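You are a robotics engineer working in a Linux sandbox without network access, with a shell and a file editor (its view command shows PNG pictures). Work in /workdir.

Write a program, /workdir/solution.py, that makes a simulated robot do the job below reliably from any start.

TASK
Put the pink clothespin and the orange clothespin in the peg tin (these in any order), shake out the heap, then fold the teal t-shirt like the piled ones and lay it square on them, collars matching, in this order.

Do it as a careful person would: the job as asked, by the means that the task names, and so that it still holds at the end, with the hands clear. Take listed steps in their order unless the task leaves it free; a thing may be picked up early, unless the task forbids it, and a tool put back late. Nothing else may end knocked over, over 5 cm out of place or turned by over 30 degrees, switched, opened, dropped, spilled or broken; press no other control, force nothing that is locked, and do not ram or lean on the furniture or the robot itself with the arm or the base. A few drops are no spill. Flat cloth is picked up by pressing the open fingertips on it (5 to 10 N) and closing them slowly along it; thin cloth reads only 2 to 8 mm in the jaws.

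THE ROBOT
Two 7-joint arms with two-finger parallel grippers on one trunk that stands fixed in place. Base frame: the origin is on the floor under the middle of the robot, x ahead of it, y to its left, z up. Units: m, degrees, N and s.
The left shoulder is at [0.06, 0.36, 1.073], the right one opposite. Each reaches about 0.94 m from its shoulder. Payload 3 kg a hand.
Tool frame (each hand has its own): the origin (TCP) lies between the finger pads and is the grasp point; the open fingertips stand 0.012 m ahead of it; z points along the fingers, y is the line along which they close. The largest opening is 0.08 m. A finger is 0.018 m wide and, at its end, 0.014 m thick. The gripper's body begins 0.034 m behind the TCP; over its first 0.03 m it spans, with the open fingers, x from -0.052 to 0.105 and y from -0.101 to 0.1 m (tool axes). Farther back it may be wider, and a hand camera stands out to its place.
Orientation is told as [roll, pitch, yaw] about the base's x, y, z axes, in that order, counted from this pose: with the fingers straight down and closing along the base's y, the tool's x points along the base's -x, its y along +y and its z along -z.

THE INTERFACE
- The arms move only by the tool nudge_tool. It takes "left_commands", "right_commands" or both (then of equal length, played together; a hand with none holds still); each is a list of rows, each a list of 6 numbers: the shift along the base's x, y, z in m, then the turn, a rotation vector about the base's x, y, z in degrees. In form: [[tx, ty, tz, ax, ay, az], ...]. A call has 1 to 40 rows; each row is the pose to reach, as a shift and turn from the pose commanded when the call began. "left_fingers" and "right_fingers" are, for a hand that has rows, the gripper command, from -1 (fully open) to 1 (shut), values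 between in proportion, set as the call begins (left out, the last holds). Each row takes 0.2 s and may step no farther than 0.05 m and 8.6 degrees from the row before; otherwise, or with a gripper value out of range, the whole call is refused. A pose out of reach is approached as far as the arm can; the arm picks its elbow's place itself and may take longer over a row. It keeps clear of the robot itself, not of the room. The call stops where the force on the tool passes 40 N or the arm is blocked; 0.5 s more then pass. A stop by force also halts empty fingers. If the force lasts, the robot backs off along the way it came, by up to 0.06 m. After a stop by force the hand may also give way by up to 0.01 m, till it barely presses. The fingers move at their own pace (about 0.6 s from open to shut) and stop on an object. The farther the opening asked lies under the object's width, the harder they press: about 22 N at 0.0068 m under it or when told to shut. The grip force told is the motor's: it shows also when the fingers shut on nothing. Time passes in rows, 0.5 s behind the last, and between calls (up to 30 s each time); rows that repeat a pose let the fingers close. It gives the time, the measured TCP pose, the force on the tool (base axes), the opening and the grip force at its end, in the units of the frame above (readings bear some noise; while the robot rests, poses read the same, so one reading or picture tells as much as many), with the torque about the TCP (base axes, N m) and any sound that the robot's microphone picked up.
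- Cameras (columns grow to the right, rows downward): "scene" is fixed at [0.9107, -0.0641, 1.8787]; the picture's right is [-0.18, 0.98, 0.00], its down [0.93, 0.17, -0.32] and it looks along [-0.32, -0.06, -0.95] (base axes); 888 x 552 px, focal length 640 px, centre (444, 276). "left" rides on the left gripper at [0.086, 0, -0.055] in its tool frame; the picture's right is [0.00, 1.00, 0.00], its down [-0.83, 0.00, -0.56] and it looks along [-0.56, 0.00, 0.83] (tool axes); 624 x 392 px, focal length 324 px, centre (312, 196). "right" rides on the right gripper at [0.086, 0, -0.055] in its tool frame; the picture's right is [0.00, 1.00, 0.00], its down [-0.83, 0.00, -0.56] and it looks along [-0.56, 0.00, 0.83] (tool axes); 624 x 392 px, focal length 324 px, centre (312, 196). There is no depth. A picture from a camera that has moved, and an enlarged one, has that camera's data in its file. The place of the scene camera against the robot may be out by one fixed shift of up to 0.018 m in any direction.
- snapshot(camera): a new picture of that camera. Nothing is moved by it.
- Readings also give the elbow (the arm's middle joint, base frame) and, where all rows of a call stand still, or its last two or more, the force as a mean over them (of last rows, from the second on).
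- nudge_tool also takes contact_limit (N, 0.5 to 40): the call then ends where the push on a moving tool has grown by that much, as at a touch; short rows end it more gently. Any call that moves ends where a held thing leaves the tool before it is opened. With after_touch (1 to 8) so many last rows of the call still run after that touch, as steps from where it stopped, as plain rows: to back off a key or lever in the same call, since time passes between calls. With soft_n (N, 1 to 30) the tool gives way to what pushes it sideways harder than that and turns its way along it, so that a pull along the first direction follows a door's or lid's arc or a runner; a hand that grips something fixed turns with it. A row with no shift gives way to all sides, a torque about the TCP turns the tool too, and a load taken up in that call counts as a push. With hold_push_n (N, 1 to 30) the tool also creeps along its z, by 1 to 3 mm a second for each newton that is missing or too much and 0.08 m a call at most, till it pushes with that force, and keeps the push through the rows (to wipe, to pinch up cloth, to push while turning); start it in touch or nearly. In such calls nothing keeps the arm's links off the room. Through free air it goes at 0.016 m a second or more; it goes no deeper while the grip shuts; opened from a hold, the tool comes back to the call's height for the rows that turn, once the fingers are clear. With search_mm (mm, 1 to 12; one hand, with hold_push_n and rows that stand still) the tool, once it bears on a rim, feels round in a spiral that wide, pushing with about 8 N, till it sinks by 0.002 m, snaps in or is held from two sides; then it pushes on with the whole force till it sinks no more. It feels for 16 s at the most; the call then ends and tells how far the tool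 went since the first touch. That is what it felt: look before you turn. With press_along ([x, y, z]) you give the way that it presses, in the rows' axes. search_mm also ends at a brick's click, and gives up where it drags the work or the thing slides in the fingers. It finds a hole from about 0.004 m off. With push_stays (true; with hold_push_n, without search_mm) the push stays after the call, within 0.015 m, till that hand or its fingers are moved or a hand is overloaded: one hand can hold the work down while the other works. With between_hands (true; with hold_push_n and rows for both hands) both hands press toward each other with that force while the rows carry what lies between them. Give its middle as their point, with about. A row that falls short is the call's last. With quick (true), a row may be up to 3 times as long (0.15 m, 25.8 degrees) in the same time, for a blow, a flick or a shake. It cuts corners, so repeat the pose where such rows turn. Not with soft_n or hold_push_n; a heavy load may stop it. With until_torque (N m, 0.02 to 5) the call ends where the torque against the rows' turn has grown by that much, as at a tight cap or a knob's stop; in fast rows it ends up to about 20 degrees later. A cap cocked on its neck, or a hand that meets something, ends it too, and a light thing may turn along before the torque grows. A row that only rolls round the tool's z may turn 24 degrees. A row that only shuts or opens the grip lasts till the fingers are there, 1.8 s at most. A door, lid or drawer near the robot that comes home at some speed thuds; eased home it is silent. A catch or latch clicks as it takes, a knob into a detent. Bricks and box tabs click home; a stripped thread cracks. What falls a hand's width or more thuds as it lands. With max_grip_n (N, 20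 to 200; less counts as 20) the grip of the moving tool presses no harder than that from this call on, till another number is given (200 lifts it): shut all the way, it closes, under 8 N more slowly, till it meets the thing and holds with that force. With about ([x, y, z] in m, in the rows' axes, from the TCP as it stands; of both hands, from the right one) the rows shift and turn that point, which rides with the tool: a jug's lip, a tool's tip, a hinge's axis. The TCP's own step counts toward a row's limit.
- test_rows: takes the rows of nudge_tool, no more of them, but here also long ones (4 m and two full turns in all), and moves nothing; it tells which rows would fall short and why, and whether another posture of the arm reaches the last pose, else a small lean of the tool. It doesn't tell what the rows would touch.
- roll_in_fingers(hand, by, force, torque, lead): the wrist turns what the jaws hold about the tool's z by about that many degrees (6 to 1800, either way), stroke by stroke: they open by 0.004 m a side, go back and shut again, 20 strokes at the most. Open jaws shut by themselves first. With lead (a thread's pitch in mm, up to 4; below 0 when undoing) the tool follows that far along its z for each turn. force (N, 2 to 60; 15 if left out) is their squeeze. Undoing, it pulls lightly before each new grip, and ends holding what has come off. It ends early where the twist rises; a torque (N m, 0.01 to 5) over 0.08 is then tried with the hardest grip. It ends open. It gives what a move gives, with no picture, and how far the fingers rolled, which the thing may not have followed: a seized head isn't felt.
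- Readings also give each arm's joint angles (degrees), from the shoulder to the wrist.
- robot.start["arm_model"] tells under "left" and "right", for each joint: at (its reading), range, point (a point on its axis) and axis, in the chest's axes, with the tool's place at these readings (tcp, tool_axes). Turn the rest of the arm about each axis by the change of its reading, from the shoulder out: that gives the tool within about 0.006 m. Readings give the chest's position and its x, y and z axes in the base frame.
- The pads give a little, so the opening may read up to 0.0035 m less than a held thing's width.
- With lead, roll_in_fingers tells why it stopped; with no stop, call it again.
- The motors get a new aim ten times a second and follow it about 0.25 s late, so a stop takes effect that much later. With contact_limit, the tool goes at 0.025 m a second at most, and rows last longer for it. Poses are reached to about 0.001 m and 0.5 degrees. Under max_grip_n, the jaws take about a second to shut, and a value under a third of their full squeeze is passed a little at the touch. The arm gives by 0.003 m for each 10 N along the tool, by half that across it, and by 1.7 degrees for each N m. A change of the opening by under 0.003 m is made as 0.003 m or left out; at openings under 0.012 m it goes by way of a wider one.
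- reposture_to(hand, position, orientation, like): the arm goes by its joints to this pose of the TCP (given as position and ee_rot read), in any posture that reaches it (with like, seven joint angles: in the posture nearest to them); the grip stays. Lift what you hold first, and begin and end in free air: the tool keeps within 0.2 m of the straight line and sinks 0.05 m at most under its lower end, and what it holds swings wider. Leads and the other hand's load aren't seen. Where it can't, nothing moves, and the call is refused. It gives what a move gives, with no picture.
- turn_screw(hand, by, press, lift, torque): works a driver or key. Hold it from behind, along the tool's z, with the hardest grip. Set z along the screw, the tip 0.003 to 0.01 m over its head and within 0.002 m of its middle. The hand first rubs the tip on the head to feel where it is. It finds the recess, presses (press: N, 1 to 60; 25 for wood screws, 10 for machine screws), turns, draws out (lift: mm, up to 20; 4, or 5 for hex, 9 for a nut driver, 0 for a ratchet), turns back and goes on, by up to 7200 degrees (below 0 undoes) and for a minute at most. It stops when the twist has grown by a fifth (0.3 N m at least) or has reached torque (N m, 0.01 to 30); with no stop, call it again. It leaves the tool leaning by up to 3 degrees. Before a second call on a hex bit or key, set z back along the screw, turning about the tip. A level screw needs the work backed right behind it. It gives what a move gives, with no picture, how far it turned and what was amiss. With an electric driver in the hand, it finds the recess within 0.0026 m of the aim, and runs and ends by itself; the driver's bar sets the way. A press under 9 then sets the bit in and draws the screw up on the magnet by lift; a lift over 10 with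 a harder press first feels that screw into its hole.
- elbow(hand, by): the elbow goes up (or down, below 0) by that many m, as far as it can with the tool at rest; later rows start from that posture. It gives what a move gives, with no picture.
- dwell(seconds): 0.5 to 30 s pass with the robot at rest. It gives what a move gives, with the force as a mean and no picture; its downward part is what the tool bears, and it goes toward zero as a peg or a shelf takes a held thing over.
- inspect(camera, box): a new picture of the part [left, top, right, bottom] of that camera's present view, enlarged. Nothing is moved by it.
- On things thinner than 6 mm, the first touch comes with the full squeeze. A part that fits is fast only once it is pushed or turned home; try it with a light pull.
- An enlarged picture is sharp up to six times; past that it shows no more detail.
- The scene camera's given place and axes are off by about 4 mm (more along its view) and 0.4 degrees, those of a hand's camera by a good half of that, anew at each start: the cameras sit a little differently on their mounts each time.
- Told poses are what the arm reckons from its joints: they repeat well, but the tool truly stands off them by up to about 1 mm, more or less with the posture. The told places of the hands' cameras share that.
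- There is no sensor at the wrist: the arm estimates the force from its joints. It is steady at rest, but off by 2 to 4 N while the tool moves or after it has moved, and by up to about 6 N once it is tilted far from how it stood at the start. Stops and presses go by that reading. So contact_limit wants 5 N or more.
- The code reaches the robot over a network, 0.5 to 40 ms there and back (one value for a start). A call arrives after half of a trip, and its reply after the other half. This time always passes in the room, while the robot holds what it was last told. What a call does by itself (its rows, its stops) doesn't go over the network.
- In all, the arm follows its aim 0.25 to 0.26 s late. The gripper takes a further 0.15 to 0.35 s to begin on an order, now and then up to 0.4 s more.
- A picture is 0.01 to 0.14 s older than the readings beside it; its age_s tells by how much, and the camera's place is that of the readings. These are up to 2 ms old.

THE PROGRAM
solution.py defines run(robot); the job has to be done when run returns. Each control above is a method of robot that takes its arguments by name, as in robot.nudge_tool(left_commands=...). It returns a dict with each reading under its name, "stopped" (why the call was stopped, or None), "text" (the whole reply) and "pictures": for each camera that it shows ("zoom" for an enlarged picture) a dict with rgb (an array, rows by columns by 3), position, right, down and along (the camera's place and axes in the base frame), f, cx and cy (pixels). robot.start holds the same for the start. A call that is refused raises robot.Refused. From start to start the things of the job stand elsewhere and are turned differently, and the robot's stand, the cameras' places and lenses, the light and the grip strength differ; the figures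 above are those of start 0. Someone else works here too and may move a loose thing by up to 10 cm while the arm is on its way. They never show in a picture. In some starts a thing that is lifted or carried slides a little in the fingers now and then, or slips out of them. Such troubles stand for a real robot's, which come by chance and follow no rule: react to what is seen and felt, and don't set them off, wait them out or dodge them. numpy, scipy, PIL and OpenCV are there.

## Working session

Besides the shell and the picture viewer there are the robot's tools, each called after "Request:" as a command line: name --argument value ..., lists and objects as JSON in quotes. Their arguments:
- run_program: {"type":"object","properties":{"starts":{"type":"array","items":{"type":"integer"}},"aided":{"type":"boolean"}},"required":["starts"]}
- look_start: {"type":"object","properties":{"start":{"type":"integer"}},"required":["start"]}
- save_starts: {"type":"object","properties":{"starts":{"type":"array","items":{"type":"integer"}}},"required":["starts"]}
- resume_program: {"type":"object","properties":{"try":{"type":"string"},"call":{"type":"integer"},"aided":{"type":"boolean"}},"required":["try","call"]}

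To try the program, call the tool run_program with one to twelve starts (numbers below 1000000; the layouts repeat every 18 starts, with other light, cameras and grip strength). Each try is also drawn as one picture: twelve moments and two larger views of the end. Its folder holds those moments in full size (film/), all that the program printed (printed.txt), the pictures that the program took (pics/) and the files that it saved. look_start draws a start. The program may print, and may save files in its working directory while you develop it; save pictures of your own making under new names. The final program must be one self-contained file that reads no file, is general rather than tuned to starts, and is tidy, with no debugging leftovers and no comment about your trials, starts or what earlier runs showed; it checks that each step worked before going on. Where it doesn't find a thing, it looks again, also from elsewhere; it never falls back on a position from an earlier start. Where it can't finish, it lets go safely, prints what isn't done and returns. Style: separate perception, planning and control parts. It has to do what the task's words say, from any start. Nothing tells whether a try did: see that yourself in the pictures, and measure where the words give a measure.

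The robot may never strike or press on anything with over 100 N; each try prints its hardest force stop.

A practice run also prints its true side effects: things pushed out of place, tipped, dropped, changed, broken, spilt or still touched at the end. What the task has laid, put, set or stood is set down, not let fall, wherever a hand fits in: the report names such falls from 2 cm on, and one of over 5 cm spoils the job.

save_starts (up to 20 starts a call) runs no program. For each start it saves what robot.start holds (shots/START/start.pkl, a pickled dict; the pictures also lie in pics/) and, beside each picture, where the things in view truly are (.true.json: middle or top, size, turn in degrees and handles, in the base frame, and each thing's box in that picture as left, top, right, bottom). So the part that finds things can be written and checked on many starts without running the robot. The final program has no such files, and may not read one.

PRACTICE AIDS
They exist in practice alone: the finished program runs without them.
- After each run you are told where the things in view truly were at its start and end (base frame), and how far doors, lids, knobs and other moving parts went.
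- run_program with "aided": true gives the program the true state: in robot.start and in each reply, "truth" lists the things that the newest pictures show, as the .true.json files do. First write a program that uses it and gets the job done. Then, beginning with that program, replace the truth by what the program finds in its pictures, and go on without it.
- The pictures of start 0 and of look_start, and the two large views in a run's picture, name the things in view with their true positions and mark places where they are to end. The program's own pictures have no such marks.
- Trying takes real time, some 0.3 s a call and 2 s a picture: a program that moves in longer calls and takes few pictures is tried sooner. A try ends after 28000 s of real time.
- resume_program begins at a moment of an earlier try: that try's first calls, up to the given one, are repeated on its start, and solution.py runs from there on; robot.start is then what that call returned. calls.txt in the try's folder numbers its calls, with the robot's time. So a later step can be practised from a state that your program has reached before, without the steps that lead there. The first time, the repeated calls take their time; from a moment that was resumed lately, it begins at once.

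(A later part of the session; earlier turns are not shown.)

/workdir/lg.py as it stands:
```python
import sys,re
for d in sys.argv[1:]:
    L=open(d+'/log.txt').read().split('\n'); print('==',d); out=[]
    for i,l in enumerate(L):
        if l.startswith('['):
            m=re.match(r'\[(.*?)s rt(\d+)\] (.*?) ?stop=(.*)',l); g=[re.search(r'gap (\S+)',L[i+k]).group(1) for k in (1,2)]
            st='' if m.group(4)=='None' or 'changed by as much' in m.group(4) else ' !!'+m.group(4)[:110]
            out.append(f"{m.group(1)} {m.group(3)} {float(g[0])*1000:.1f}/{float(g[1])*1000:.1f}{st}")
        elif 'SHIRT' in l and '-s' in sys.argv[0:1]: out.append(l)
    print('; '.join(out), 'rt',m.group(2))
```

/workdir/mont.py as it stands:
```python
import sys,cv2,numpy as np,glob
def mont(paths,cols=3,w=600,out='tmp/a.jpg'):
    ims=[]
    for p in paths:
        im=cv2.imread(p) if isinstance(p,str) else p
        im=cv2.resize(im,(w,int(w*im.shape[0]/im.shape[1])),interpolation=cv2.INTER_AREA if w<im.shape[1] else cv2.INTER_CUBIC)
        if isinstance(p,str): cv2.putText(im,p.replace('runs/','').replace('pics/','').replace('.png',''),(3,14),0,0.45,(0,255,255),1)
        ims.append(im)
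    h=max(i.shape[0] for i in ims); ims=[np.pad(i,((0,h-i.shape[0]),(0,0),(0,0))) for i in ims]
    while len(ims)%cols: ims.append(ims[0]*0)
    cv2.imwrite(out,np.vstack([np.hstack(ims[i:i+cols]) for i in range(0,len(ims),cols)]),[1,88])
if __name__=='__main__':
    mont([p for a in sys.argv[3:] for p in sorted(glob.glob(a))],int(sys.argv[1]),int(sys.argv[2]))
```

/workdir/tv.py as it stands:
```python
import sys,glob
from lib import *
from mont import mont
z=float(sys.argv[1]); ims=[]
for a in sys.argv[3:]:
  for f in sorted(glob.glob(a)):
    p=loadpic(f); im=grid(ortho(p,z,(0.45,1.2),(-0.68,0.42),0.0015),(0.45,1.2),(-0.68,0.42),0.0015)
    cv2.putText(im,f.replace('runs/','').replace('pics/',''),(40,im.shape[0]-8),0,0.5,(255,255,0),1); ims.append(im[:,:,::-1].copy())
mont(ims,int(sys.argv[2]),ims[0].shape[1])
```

View /workdir/runs/015_start7/film.png

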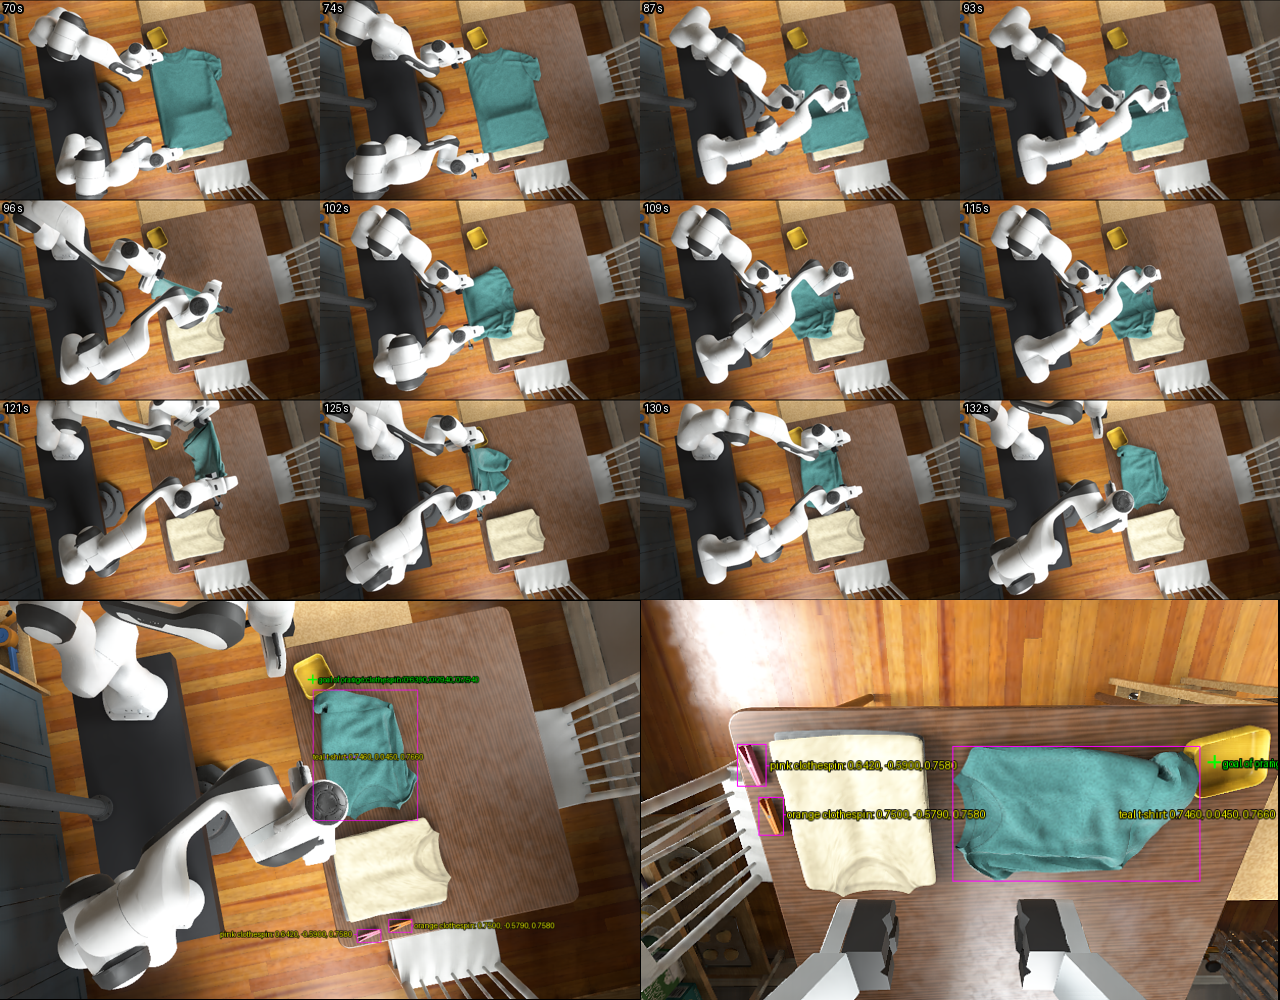

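```bash
cd /workdir; cat runs/015_start7/log.txt | cut -c1-230; ls runs/015_start7/pics
```

```text
[71.3s rt23] lower stop=None
     l [0.5256, 0.1279, 0.7752] [13.9, -6.4, -90.8] F [1.0, -2.0, -1.6] gap 0.003 q [52.0, 31.4, -15.6, 132.8, 66.9, 4.6, -116.8]
     r [0.5097, -0.4545, 0.8004] [-14.6, 3.0, 89.8] F [0.4, 1.2, -0.3] gap 0.0027 q [-13.0, 19.2, -1.9, 151.8, -14.4, -6.1, -90.5]
[72.5s rt47] open stop=None
     l [0.5256, 0.1281, 0.7751] [13.9, -6.3, -90.8] F [0.3, -1.6, -0.3] gap 0.035 q [52.0, 31.5, -15.7, 132.8, 66.9, 4.7, -116.7]
     r [0.5099, -0.4543, 0.8004] [-14.5, 3.5, 89.3] F [0.0, -0.2, 0.0] gap 0.0348 q [-10.4, 19.2, -4.1, 151.8, -13.8, -6.1, -90.0]
[73.6s rt67] up stop=None
     l [0.4806, 0.1226, 0.8795] [13.8, -6.3, -90.8] F [-1.3, 0.0, 0.6] gap 0.035 q [86.2, 11.6, -50.5, 148.8, 32.7, 10.4, -84.2]
     r [0.4705, -0.4663, 0.9099] [-14.4, 3.1, 89.5] F [1.5, -0.3, -0.3] gap 0.0348 q [-26.7, -7.2, 14.0, 160.9, 8.9, 11.4, -111.0]
   SHIRT [[0.525, -0.479, 0.719], [0.952, -0.449, 0.802], [0.988, 0.071, 0.751], [0.635, 0.034, 0.751]] [0.712, 0.181, 0.752] 0.82 [[1.008, 0.084, 0.766], [0.514, 0.141, 0.748], [0.525, -0.479, 0.719], [0.962, -0.456, 0.796]] 0.80
{'left': array([ 0.57984293, -0.1692849 ,  0.75      ]), 'right': array([ 0.8627057 , -0.16047297,  0.75      ])}
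[77.1s rt75] jump stop=None
     l [0.4998, 0.1, 0.9504] [-0.1, -17.9, -15.1] F [-0.6, -1.9, -0.3] gap 0.035 q [43.7, -0.7, -13.7, 145.5, -14.8, 18.4, 28.4]
     r [0.4703, -0.4658, 0.9105] [-14.4, 3.2, 89.4] F [0.7, -0.3, 0.2] gap 0.0348 q [-26.9, -7.2, 14.1, 160.8, 8.5, 11.5, -110.6]
[80.7s rt80] jump stop=None
     l [0.4998, 0.0999, 0.9502] [-0.1, -17.9, -15.1] F [-0.1, 0.1, 0.7] gap 0.035 q [43.7, -0.7, -13.7, 145.5, -14.8, 18.4, 28.3]
     r [0.8625, -0.1603, 0.8797] [0.1, 15.0, 175.0] F [-0.5, -0.3, 0.3] gap 0.0348 q [1.4, 61.8, 23.9, 57.6, -32.4, 52.0, -146.6]
[82.2s rt84]  stop=None
     l [0.55, -0.0693, 0.8502] [0.1, -17.7, -15.1] F [1.0, -1.6, 0.7] gap 0.035 q [49.7, 31.1, -8.6, 115.9, -12.5, 18.0, 39.3]
     r [0.8626, -0.1601, 0.8804] [0.0, 15.0, 175.0] F [-0.3, -0.6, 0.2] gap 0.0348 q [1.3, 61.7, 23.9, 57.6, -32.3, 51.9, -146.6]
[83.9s rt92] above stop=None
     l [0.5797, -0.1696, 0.7822] [0.0, -18.1, -15.1] F [-0.8, -0.4, -0.3] gap 0.04 q [52.1, 51.6, -7.0, 89.8, -10.8, 24.1, 42.7]
     r [0.8629, -0.1604, 0.8802] [0.1, 15.0, 175.0] F [0.4, -1.4, -0.3] gap 0.0348 q [1.3, 61.7, 23.9, 57.6, -32.3, 51.9, -146.6]
[85.2s rt116] above stop=None
     l [0.5799, -0.1694, 0.7821] [0.0, -18.1, -15.0] F [-1.2, -0.7, 0.5] gap 0.04 q [52.1, 51.6, -7.0, 89.8, -10.8, 24.0, 42.7]
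     r [0.8628, -0.16, 0.782] [0.1, 15.0, 175.0] F [0.0, 0.2, -0.8] gap 0.0398 q [3.4, 72.5, 21.4, 51.7, -33.6, 46.4, -146.2]
[87.2s rt152] press stop=None
     l [0.5851, -0.1709, 0.7673] [0.0, -18.1, -15.0] F [-1.4, -0.1, 2.6] gap 0.04 q [51.7, 54.2, -6.9, 87.5, -10.6, 23.7, 42.5]
     r [0.8688, -0.1613, 0.7671] [0.0, 15.1, 174.9] F [-0.9, -0.4, 7.8] gap 0.0398 q [4.6, 77.1, 21.2, 45.2, -33.0, 47.7, -147.8]
[92.7s rt262] close stop=None
     l [0.5865, -0.1717, 0.7671] [-0.1, -18.5, -15.0] F [-0.9, -0.9, 8.3] gap 0.0035 q [51.8, 54.5, -7.1, 87.2, -10.7, 23.4, 42.6]
     r [0.8695, -0.1609, 0.7671] [-0.3, 15.5, 175.1] F [0.2, 1.1, 8.3] gap 0.004 q [4.4, 76.9, 21.3, 45.7, -33.0, 46.8, -147.9]
   SHIRT [[0.523, -0.466, 0.722], [0.947, -0.443, 0.805], [0.985, 0.067, 0.751], [0.633, 0.016, 0.751]] [0.706, 0.162, 0.752] 0.79 [[1.008, 0.075, 0.756], [0.512, 0.12, 0.747], [0.523, -0.466, 0.722], [0.958, -0.45, 0.801]] 0.805
[95.6s rt331] lift stop=None
     l [0.5792, -0.0477, 1.1854] [-1.6, -24.4, -34.3] F [0.2, -1.8, -0.2] gap 0.0035 q [32.0, 4.0, 6.3, 104.7, -0.6, 46.8, 3.8]
     r [0.8103, -0.2116, 1.1841] [-18.2, 16.4, 142.3] F [0.0, -1.2, -1.3] gap 0.0037 q [-11.6, 27.6, 30.6, 75.5, -17.1, 56.5, -125.4]
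   SHIRT [[0.532, -0.049, 0.855], [0.788, -0.251, 0.87], [0.849, -0.273, 0.907], [0.57, -0.038, 0.886]] [0.695, -0.123, 0.835] 0.11 [[0.578, 0.05, 0.891], [0.523, -0.11, 0.877], [0.859, -0.281, 0.917], [0.889, -0.199, 0.897]] 1.18
[98.8s rt394] rotate stop=None
     l [0.8589, -0.029, 1.1548] [57.1, -22.0, -101.6] F [-1.5, -0.4, -1.8] gap 0.0032 q [21.4, 43.9, 5.7, 67.2, -13.5, 9.5, -54.2]
     r [0.8602, -0.3128, 1.1593] [-44.9, -2.1, 91.1] F [0.0, -0.6, -0.8] gap 0.0037 q [-11.7, 26.1, 17.5, 88.5, -16.3, 22.0, -76.7]
   SHIRT [[0.82, 0.007, 0.829], [0.839, -0.294, 0.844], [0.854, -0.371, 0.878], [0.855, -0.011, 0.859]] [0.834, -0.165, 0.815] 0.12 [[0.913, 0.041, 0.872], [0.769, -0.022, 0.857], [0.843, -0.376, 1.125], [0.937, -0.331, 0.873]] 1.
[102.4s rt480] lay stop=None
     l [0.4695, -0.0293, 0.7858] [15.1, -13.4, -91.5] F [1.4, -0.2, 0.6] gap 0.0032 q [43.6, 31.3, -2.1, 133.8, -11.9, -5.3, -35.6]
     r [0.4701, -0.3136, 0.7904] [-9.7, -1.0, 90.4] F [0.3, 1.2, -1.6] gap 0.0035 q [1.4, 16.9, -1.5, 156.0, -30.1, -2.9, -60.2]
   SHIRT [[0.726, 0.034, 0.754], [0.75, -0.317, 0.791], [0.726, -0.386, 0.792], [0.747, 0.008, 0.761]] [0.793, -0.172, 0.752] 0.39 [[0.738, 0.068, 0.768], [0.47, -0.012, 0.772], [0.484, -0.388, 0.765], [0.729, -0.396, 0.794]] 0.83
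[103.8s rt510] open stop=None
     l [0.4695, -0.0291, 0.7856] [15.0, -13.4, -91.5] F [-0.2, -1.3, -0.2] gap 0.0032 q [43.4, 31.2, -1.9, 133.8, -12.0, -5.2, -35.7]
     r [0.4701, -0.3128, 0.7901] [-10.2, -0.9, 90.0] F [0.1, 1.1, -0.6] gap 0.05 q [3.7, 17.0, -3.7, 156.1, -30.2, -3.9, -59.3]
[105.0s rt535]  stop=None
     l [0.4698, -0.0288, 0.7851] [15.0, -13.3, -91.5] F [-1.5, -0.7, -0.2] gap 0.0032 q [43.3, 31.3, -1.8, 133.8, -12.0, -5.2, -35.7]
     r [0.44, -0.3436, 0.91] [-10.2, -1.2, 90.0] F [0.0, 0.0, -1.1] gap 0.05 q [-17.1, -14.5, 23.6, 165.5, 18.6, 18.4, -100.6]
[108.7s rt607] jump stop=None
     l [0.4696, -0.0289, 0.7853] [15.0, -13.4, -91.5] F [0.3, -0.9, -0.2] gap 0.0032 q [43.4, 31.3, -1.8, 133.8, -12.0, -5.2, -35.7]
     r [0.7601, -0.0801, 1.0498] [0.1, -0.1, 90.2] F [1.1, -0.3, -0.5] gap 0.05 q [11.6, 43.4, 17.3, 58.8, -11.9, 79.5, -63.6]
   SHIRT [[0.726, 0.034, 0.754], [0.75, -0.317, 0.791], [0.726, -0.386, 0.792], [0.747, 0.008, 0.761]] [0.793, -0.171, 0.752] 0.38 [[0.738, 0.068, 0.768], [0.47, -0.012, 0.772], [0.509, -0.387, 0.727], [0.729, -0.396, 0.794]] 0.83
shoulder [ 0.763 -0.028  0.75 ]
[110.3s rt646]  stop=None
     l [0.4698, -0.0287, 0.7852] [15.0, -13.4, -91.5] F [0.4, -0.5, -1.5] gap 0.0032 q [43.4, 31.3, -1.9, 133.8, -12.0, -5.2, -35.7]
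     r [0.7631, -0.0275, 0.8903] [-0.1, 0.2, 89.7] F [0.6, 0.1, -1.7] gap 0.05 q [15.0, 56.7, 17.9, 59.5, -16.6, 66.0, -57.7]
[111.6s rt665] above stop=None
     l [0.4697, -0.0289, 0.7852] [15.0, -13.4, -91.5] F [-1.2, 0.0, -0.8] gap 0.0032 q [43.3, 31.3, -1.9, 133.8, -12.0, -5.2, -35.7]
     r [0.7629, -0.0275, 0.7819] [-0.1, 0.2, 89.7] F [0.9, -0.5, -1.1] gap 0.0602 q [16.2, 67.0, 16.1, 56.6, -17.7, 58.4, -57.5]
[113.6s rt688] press stop=None
     l [0.4695, -0.0289, 0.7853] [15.0, -13.4, -91.5] F [-1.2, 0.0, -0.7] gap 0.0032 q [43.3, 31.3, -1.8, 133.8, -12.0, -5.2, -35.7]
     r [0.7629, -0.0275, 0.7694] [0.2, -0.1, 89.7] F [-0.2, 0.6, 6.7] gap 0.0602 q [16.4, 68.9, 16.1, 55.0, -17.5, 58.3, -57.9]
[115.3s rt708] close stop=None
     l [0.4698, -0.0289, 0.7854] [15.1, -13.4, -91.6] F [1.0, -0.7, -0.1] gap 0.0032 q [43.4, 31.3, -1.9, 133.8, -12.0, -5.2, -35.7]
     r [0.7631, -0.0278, 0.7683] [-0.3, -0.1, 89.9] F [-2.7, -1.1, 8.4] gap 0.0055 q [16.3, 68.6, 16.0, 55.9, -17.8, 57.2, -57.9]
   SHIRT [[0.74, 0.035, 0.752], [0.75, -0.317, 0.791], [0.726, -0.386, 0.792], [0.76, 0.011, 0.755]] [0.794, -0.171, 0.752] 0.38 [[0.738, 0.075, 0.764], [0.472, -0.012, 0.772], [0.509, -0.386, 0.727], [0.729, -0.396, 0.794]] 0.832
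d 0.29330206272714826
[118.6s rt770] lift stop=None
     l [0.5396, 0.0507, 1.2654] [18.5, -7.3, -100.9] F [1.6, -2.5, -1.4] gap 0.0032 q [36.9, -10.1, -3.7, 107.5, -1.3, 62.7, -66.1]
     r [0.7637, -0.138, 1.2666] [-37.9, -25.6, 78.8] F [-3.9, 1.8, -0.5] gap 0.005 q [-1.9, 10.9, 21.1, 94.3, -6.9, 30.9, -48.2]
   SHIRT [[0.516, 0.111, 0.936], [0.596, 0.037, 0.788], [0.659, -0.117, 0.776], [0.763, -0.074, 1.1]] [0.788, -0.17, 1.121] 0.13 [[0.589, 0.138, 0.888], [0.465, 0.055, 0.961], [0.766, -0.196, 1.204], [0.817, -0.173, 1.045]] 1.279
[121.4s rt811] rotate stop=None
     l [0.8492, 0.1498, 1.2657] [49.1, -11.1, -94.7] F [-1.5, -2.9, -1.1] gap 0.0032 q [20.8, 25.3, -7.5, 75.9, 4.6, 29.0, -77.1]
     r [0.8499, -0.142, 1.2652] [-48.8, -11.6, 95.2] F [-1.7, 0.9, -0.7] gap 0.0047 q [0.7, 27.0, 19.3, 74.4, -15.2, 30.4, -66.3]
   SHIRT [[0.836, 0.207, 0.937], [0.933, 0.114, 0.793], [0.833, -0.044, 0.776], [0.888, -0.089, 1.105]] [0.884, -0.177, 1.122] 0.11 [[0.818, 0.206, 0.978], [0.853, -0.192, 1.202], [0.894, -0.201, 1.045], [0.962, 0.149, 0.838]] 1.2
[124.5s rt846] out stop=None
     l [0.5644, 0.15, 1.0657] [14.3, -5.4, -90.3] F [-1.5, -3.6, -1.1] gap 0.003 q [29.8, -6.7, -7.0, 131.8, -2.2, 39.6, -65.4]
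     r [0.5649, -0.1425, 1.0652] [-13.8, -5.7, 90.8] F [0.7, 2.6, -0.9] gap 0.0047 q [-2.2, -6.5, 25.2, 131.0, 4.2, 40.1, -69.7]
   SHIRT [[0.628, 0.221, 0.752], [0.84, 0.102, 0.752], [0.778, -0.054, 0.751], [0.574, -0.084, 0.889]] [0.566, -0.187, 0.923] 0.24 [[0.567, 0.202, 0.882], [0.539, -0.184, 1.009], [0.78, -0.054, 0.76], [0.814, 0.138, 0.752]] 1.064
[127.7s rt888] back stop=None
     l [0.8692, 0.1491, 0.7767] [24.4, -5.7, -91.1] F [-1.9, -2.4, 0.9] gap 0.0032 q [17.8, 68.3, -4.6, 62.4, 6.7, 24.5, -78.3]
     r [0.8703, -0.1425, 0.7757] [-24.0, -6.2, 91.3] F [-0.4, 1.6, 1.8] gap 0.0047 q [6.9, 70.1, 12.4, 59.9, -20.4, 26.9, -65.0]
   SHIRT [[0.631, 0.218, 0.757], [0.854, 0.096, 0.751], [0.799, -0.052, 0.751], [0.737, -0.091, 0.759]] [0.755, -0.187, 0.752] 0.31 [[0.873, 0.166, 0.766], [0.622, 0.211, 0.773], [0.614, -0.175, 0.757], [0.879, -0.169, 0.755]] 0.8
[128.9s rt908] open stop=None
     l [0.8715, 0.1509, 0.7793] [24.6, -5.7, -91.1] F [-0.2, -0.6, 7.1] gap 0.0345 q [17.6, 68.3, -4.6, 62.0, 6.6, 24.7, -78.4]
     r [0.8712, -0.1447, 0.7777] [-24.0, -6.1, 91.3] F [1.2, -0.9, 5.0] gap 0.034 q [6.8, 69.9, 12.4, 60.0, -20.4, 27.0, -65.1]
[130.2s rt930] up stop=None
     l [0.869, 0.1507, 0.8855] [29.3, -6.9, -91.6] F [-0.7, 0.1, 0.2] gap 0.0352 q [18.9, 53.9, -5.6, 74.4, 7.9, 22.0, -79.6]
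     r [0.8692, -0.1436, 0.886] [-29.0, -7.2, 91.7] F [-1.0, -1.8, 0.1] gap 0.0348 q [5.1, 55.2, 13.1, 72.9, -21.0, 23.9, -63.0]
   SHIRT [[0.63, 0.218, 0.755], [0.848, 0.096, 0.752], [0.799, -0.052, 0.751], [0.737, -0.091, 0.759]] [0.753, -0.187, 0.752] 0.31 [[0.878, 0.15, 0.766], [0.631, 0.223, 0.786], [0.613, -0.175, 0.756], [0.871, -0.177, 0.756]] 0.825
[132.3s rt936] view stop=None
     l [0.5191, 0.201, 1.295] [0.2, 10.4, 0.0] F [0.6, -0.3, -1.4] gap 0.0352 q [44.5, -4.4, -25.3, 88.3, 1.5, 105.5, 19.7]
     r [0.5198, -0.1998, 1.2954] [0.3, 10.1, -0.1] F [1.1, -0.7, -0.7] gap 0.0348 q [12.1, -4.0, 5.2, 88.4, 3.8, 105.2, 18.1]
   SHIRT [[0.63, 0.218, 0.755], [0.848, 0.096, 0.752], [0.799, -0.052, 0.751], [0.737, -0.091, 0.759]] [0.753, -0.187, 0.752] 0.31 [[0.878, 0.15, 0.766], [0.631, 0.223, 0.786], [0.613, -0.175, 0.756], [0.871, -0.177, 0.756]] 0.825
049_scene.json
049_scene.png
053_scene.json
053_scene.png
064_scene.json
064_scene.png
066_scene.json
066_scene.png
068_scene.json
068_scene.png
070_scene.json
070_scene.png
075_right.json
075_right.png
076_scene.json
076_scene.png
078_right.json
078_right.png
083_right.json
083_right.png
084_scene.json
084_scene.png
086_scene.json
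086_scene.png
088_scene.json
088_scene.png
089_left.json
089_left.png
090_right.json
090_right.png
092_scene.json
092_scene.png
094_scene.json
094_scene.png
097_scene.json
097_scene.png
099_left.json
099_left.png
100_right.json
100_right.png
101_scene.json
101_scene.png
```

```bash
cd /workdir && python3 mont.py 2 700 runs/015_start7/pics/075_right.png runs/015_start7/pics/078_right.png runs/015_start7/pics/083_right.png runs/015_start7/pics/099_left.png; ls runs/015_start7/film
```

```text
00_70s.png
01_74s.png
02_87s.png
03_93s.png
04_96s.png
05_102s.png
06_109s.png
07_115s.png
08_121s.png
09_125s.png
10_130s.png
11_132s.png
```

View /workdir/tmp/a.jpg

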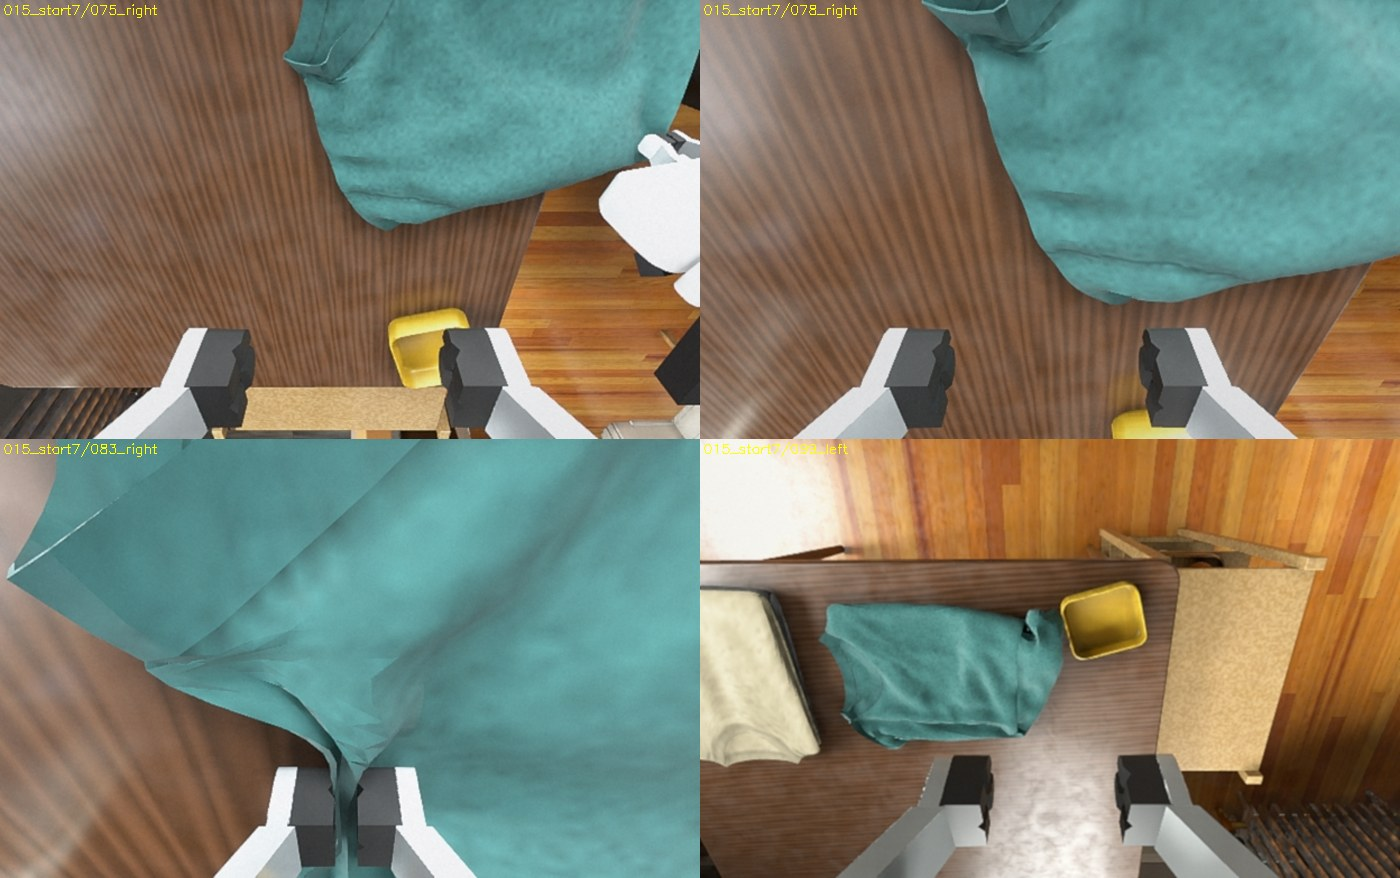

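```bash
cd /workdir && ls runs/005_start7/pics runs/008_start7/pics | tr '\n' ' '; grep -A0 SHIRT runs/005_start7/log.txt runs/005_start7/printed.txt 2>/dev/null | cut -c1-220; python3 lg.py runs/008_start7
```

```text
runs/005_start7/pics: 000_left.json 000_left.png 000_right.json 000_right.png 000_scene.json 000_scene.png 010_right.json 010_right.png 015_right.json 015_right.png 018_scene.json 018_scene.png 020_scene.json 020_scene.png 024_left.json 024_left.png 029_left.json 029_left.png 032_scene.json 032_scene.png 033_left.json 033_left.png 034_right.json 034_right.png  runs/008_start7/pics: 025_left.json 025_left.png 035_scene.json 035_scene.png 037_scene.json 037_scene.png 039_scene.json 039_scene.png 041_scene.json 041_scene.png 043_scene.json 043_scene.png 045_scene.json 045_scene.png 047_scene.json 047_scene.png 049_scene.json 049_scene.png 051_scene.json 051_scene.png 056_left.json 056_left.png 057_right.json 057_right.png 058_scene.json 058_scene.png runs/005_start7/printed.txt:   SHIRT [[0.75, 0.119, 0.767], [0.6, 0.235, 0.896], [0.625, 0.239, 1.383], [0.665, 0.161, 0.755]] [0.604, 0.31, 1.071] 0.08
--
runs/005_start7/printed.txt:   SHIRT [[0.581, -0.401, 1.346], [0.585, -0.078, 1.009], [0.565, 0.366, 1.35], [0.57, -0.153, 0.872]] [0.578, 0.193, 1.013] 0.13
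--
runs/005_start7/printed.txt:   SHIRT [[0.862, -0.4, 0.936], [0.755, -0.087, 0.751], [0.865, 0.236, 0.87], [0.589, -0.155, 0.751]] [0.718, 0.188, 0.752] 0.41
--
runs/005_start7/printed.txt:   SHIRT [[0.862, -0.4, 0.936], [0.755, -0.087, 0.751], [0.899, 0.25, 0.766], [0.589, -0.155, 0.751]] [0.718, 0.188, 0.752] 0.41
--
runs/005_start7/printed.txt:   SHIRT [[0.622, -0.411, 1.494], [0.613, -0.385, 1.059], [0.661, -0.008, 0.873], [0.612, 0.142, 1.49]] [0.603, 0.162, 1.157] 0.11
== runs/008_start7
41.9 above 39.8/3.0; 43.7 touch 39.8/3.0; 49.2 close 3.5/3.0; 52.8 side 3.2/3.0; 54.5 taut 3.2/3.0; 57.0 goto 3.2/3.0; 59.4 fling 3.2/2.7; 61.3 goto 3.0/2.7; 66.3 goto 3.0/2.7; 68.6 fling 3.0/2.7; 70.4 goto 3.0/2.7; 75.4 goto 3.0/2.5; 77.9 fling 2.7/2.5; 79.7 goto 2.7/2.5; 80.8 open 39.8/39.5; 82.7 goto 39.8/39.5; 85.5 view 39.8/39.5 rt 441
```

View /workdir/runs/005_start7/film.png

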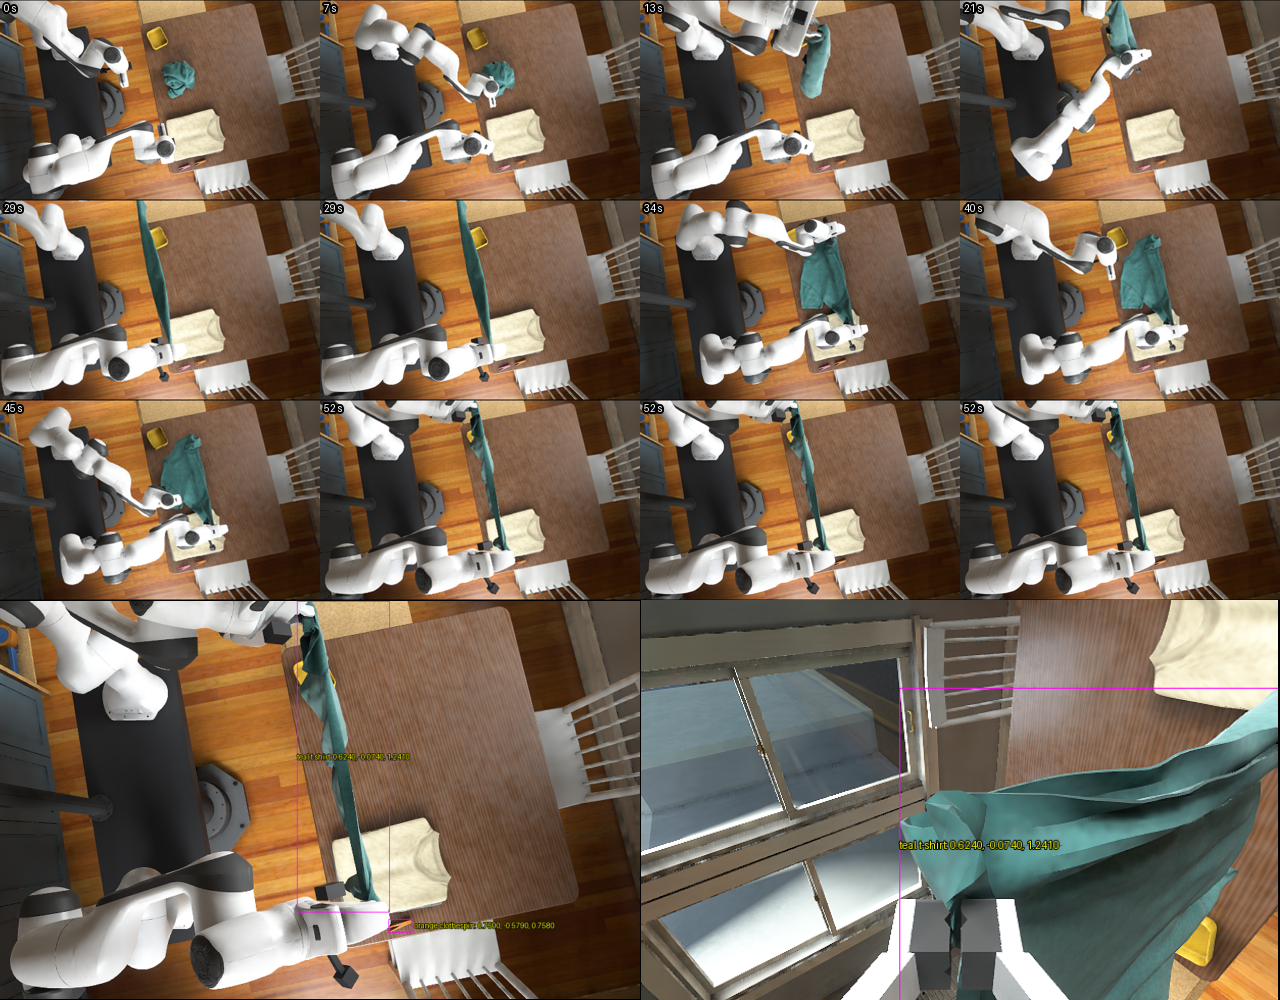

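```bash
cd /workdir && python3 tv.py 0.752 3 'runs/005_start*/pics/02[3-6]_left.png'; ls runs/005_start*/pics/02[3-6]_left.png; sed -n 1,80p exp_fold.py | head -60; ls runs/006_start7 runs/005_start7
```

```text
runs/005_start1/pics/024_left.png
runs/005_start11/pics/024_left.png
runs/005_start17/pics/025_left.png
runs/005_start3/pics/024_left.png
runs/005_start5/pics/024_left.png
runs/005_start7/pics/024_left.png
def pin2(c,P,R,gap=0.03):
    c.path({h:[(np.array(P[h])+[0,0,0.10],R[h]),(np.array(P[h])+[0,0,0.03],R[h])] for h in P},fingers={h:fing(gap) for h in P},tag='above')
    assert not c.last['stopped']
    for h in P: c.move(h,np.array(P[h])+[0,0,0.006],contact_limit=6,tag='touch')
    c.path({h:[(None,None)] for h in P},fingers={h:1 for h in P},tag='close')
    assert all(c.gap(h)>0.001 for h in P)
def tl(yaw,t): return rpy(0,0,yaw)@Rot.from_euler('y',t,degrees=True).as_matrix()
def sidefold(c):
    l,r=c.pos('left'),c.pos('right')
    c.move2([0.565,l[1],0.775],None,[0.58,r[1],0.812],None,tag='lower')
    c.move2(f=fing(0.035),tag='open')
    c.move2([0.55,l[1],0.88],None,[0.56,r[1],0.91],None,tag='up')
    K=shirt(c)
    hem=(K[0]+K[1])[:2]/2; n=K[4][:2]; v=(n-hem)/np.linalg.norm(n-hem); u=np.array([-v[1],v[0]])
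    P={'left':np.r_[n+0.143*u-0.04*v,0.75],'right':np.r_[hem+0.143*u+0.012*v,0.789]}; print(P)
    pin2(c,P,{'left':rpy(0,0,-90),'right':rpy(0,0,90)})
    yl,yr=P['left'][1]+0.005,P['right'][1]+0.005
    def both(x,h,dz=0.015):
        a=np.array([x,yl,0.75+h]); b=np.array([x,yr,0.75+dz+h]); return (a,soft('left',a,-90)),(b,soft('right',b,90))
    def goto(*L,hold=0,**k):
        c.path({'left':[both(*w)[0] for w in L],'right':[both(*w)[1] for w in L]},hold=hold,tag='goto',**k)
    goto((0.66,0.15,0.035),(0.70,0.35),(0.60,0.53))
    a,b=both(0.60,0.53)
    c.move2(a[0]+[0,0.04,0],None,b[0]-[0,0.04,0],None,contact_limit=5,tag='taut')
    d=c.pos('left')[1]-c.pos('right')[1]-0.022; yr=yl-d; print('d',d)
    goto((0.60,0.50),(0.76,0.35),(0.91,0.335),step=0.035); shirt(c); c.snap('left'); c.snap('right')
    goto((0.88,0.31),(0.61,0.05,0.03),(0.585,0.025,0.037),step=0.035); shirt(c)
    c.move2(f=fing(0.035),tag='open')
    goto((0.56,0.12))
    return view(c)
def pair(l,phi,d,tilt=None):
    l=np.array(l,float); r=l+d*np.array([np.sin(np.radians(phi)),-np.cos(np.radians(phi)),0])
    return (l,soft('left',l,phi-90) if tilt is None else lean('left',l,phi-90,tilt)),(r,soft('right',r,phi+90))
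def run(robot):
    c=Ctl(robot)
    K=sidefold(c)
    yc=K[4][1]+0.015-0.375
    xs=GX[cloth(c.snap('left'),0.76)&(abs(GY-yc)<0.01)] if hasattr(robot,'inspect') else np.array([0.58,0.86])
    xn,xf=xs.min(),min(xs.max(),0.88); print('cross',yc,xn,xf)
    P={'left':[xn+0.018,yc,0.75],'right':[xf-0.018,yc,0.75]}; R={'left':tl(0,-15),'right':tl(180,15)}
    c.path({'left':[([0.52,0.07,1.05],R['left'])],'right':[([0.72,-0.3,1.05],tl(90,0))]},quick=True,step=0.1,turn=22,tag='turn')
    c.path({'left':[([0.58,-0.05,0.9],R['left'])],'right':[([0.82,-0.22,0.9],R['right'])]},quick=True,step=0.1,turn=22,tag='turn')
    pin2(c,P,R,0.035); shirt(c)
    d=P['right'][0]-P['left'][0]
    def play(L,tag,path=True,**k):
        w=[pair(*a) for a in L]; W={'left':[a[0] for a in w],'right':[a[1] for a in w]}
        (c.path(W,tag=tag,**k) if path else c.rows(W,tag=tag,**k)); shirt(c)
    l=P['left']
    play([([l[0],yc+0.01,0.95],90,d,20),([l[0],yc+0.03,1.19],90,d,25)],'lift')
    play([([0.50,-0.11,1.20],45,d,30),([0.39,-0.12,1.20],-11,d,40)],'rotate',hold=3)
    sw=lambda x,z,t:([x,-0.2-(x-0.8)*0.2,z],-11,d,t)
    play([sw(0.525,1.2,47),sw(0.66,1.2,54),sw(0.795,1.2,60),sw(0.797,1.22,62),sw(0.797,1.09,58),sw(0.77,0.96,50)],'swing',False,quick=True)
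    play([([0.66,-0.24,0.87],-3,d,38),([0.585,-0.262,0.815],2,d,25)],'drag',step=0.035)
    c.move2(f=fing(0.035),tag='open')
    play([([0.55,-0.262,0.9],2,d,25)],'up')
    view(c,-0.25)
runs/005_start7:
calls.txt
film
film.png
pics
printed.txt
solution.py

runs/006_start7:
calls.txt
film
film.png
log.txt
pics
printed.txt
solution.py
```

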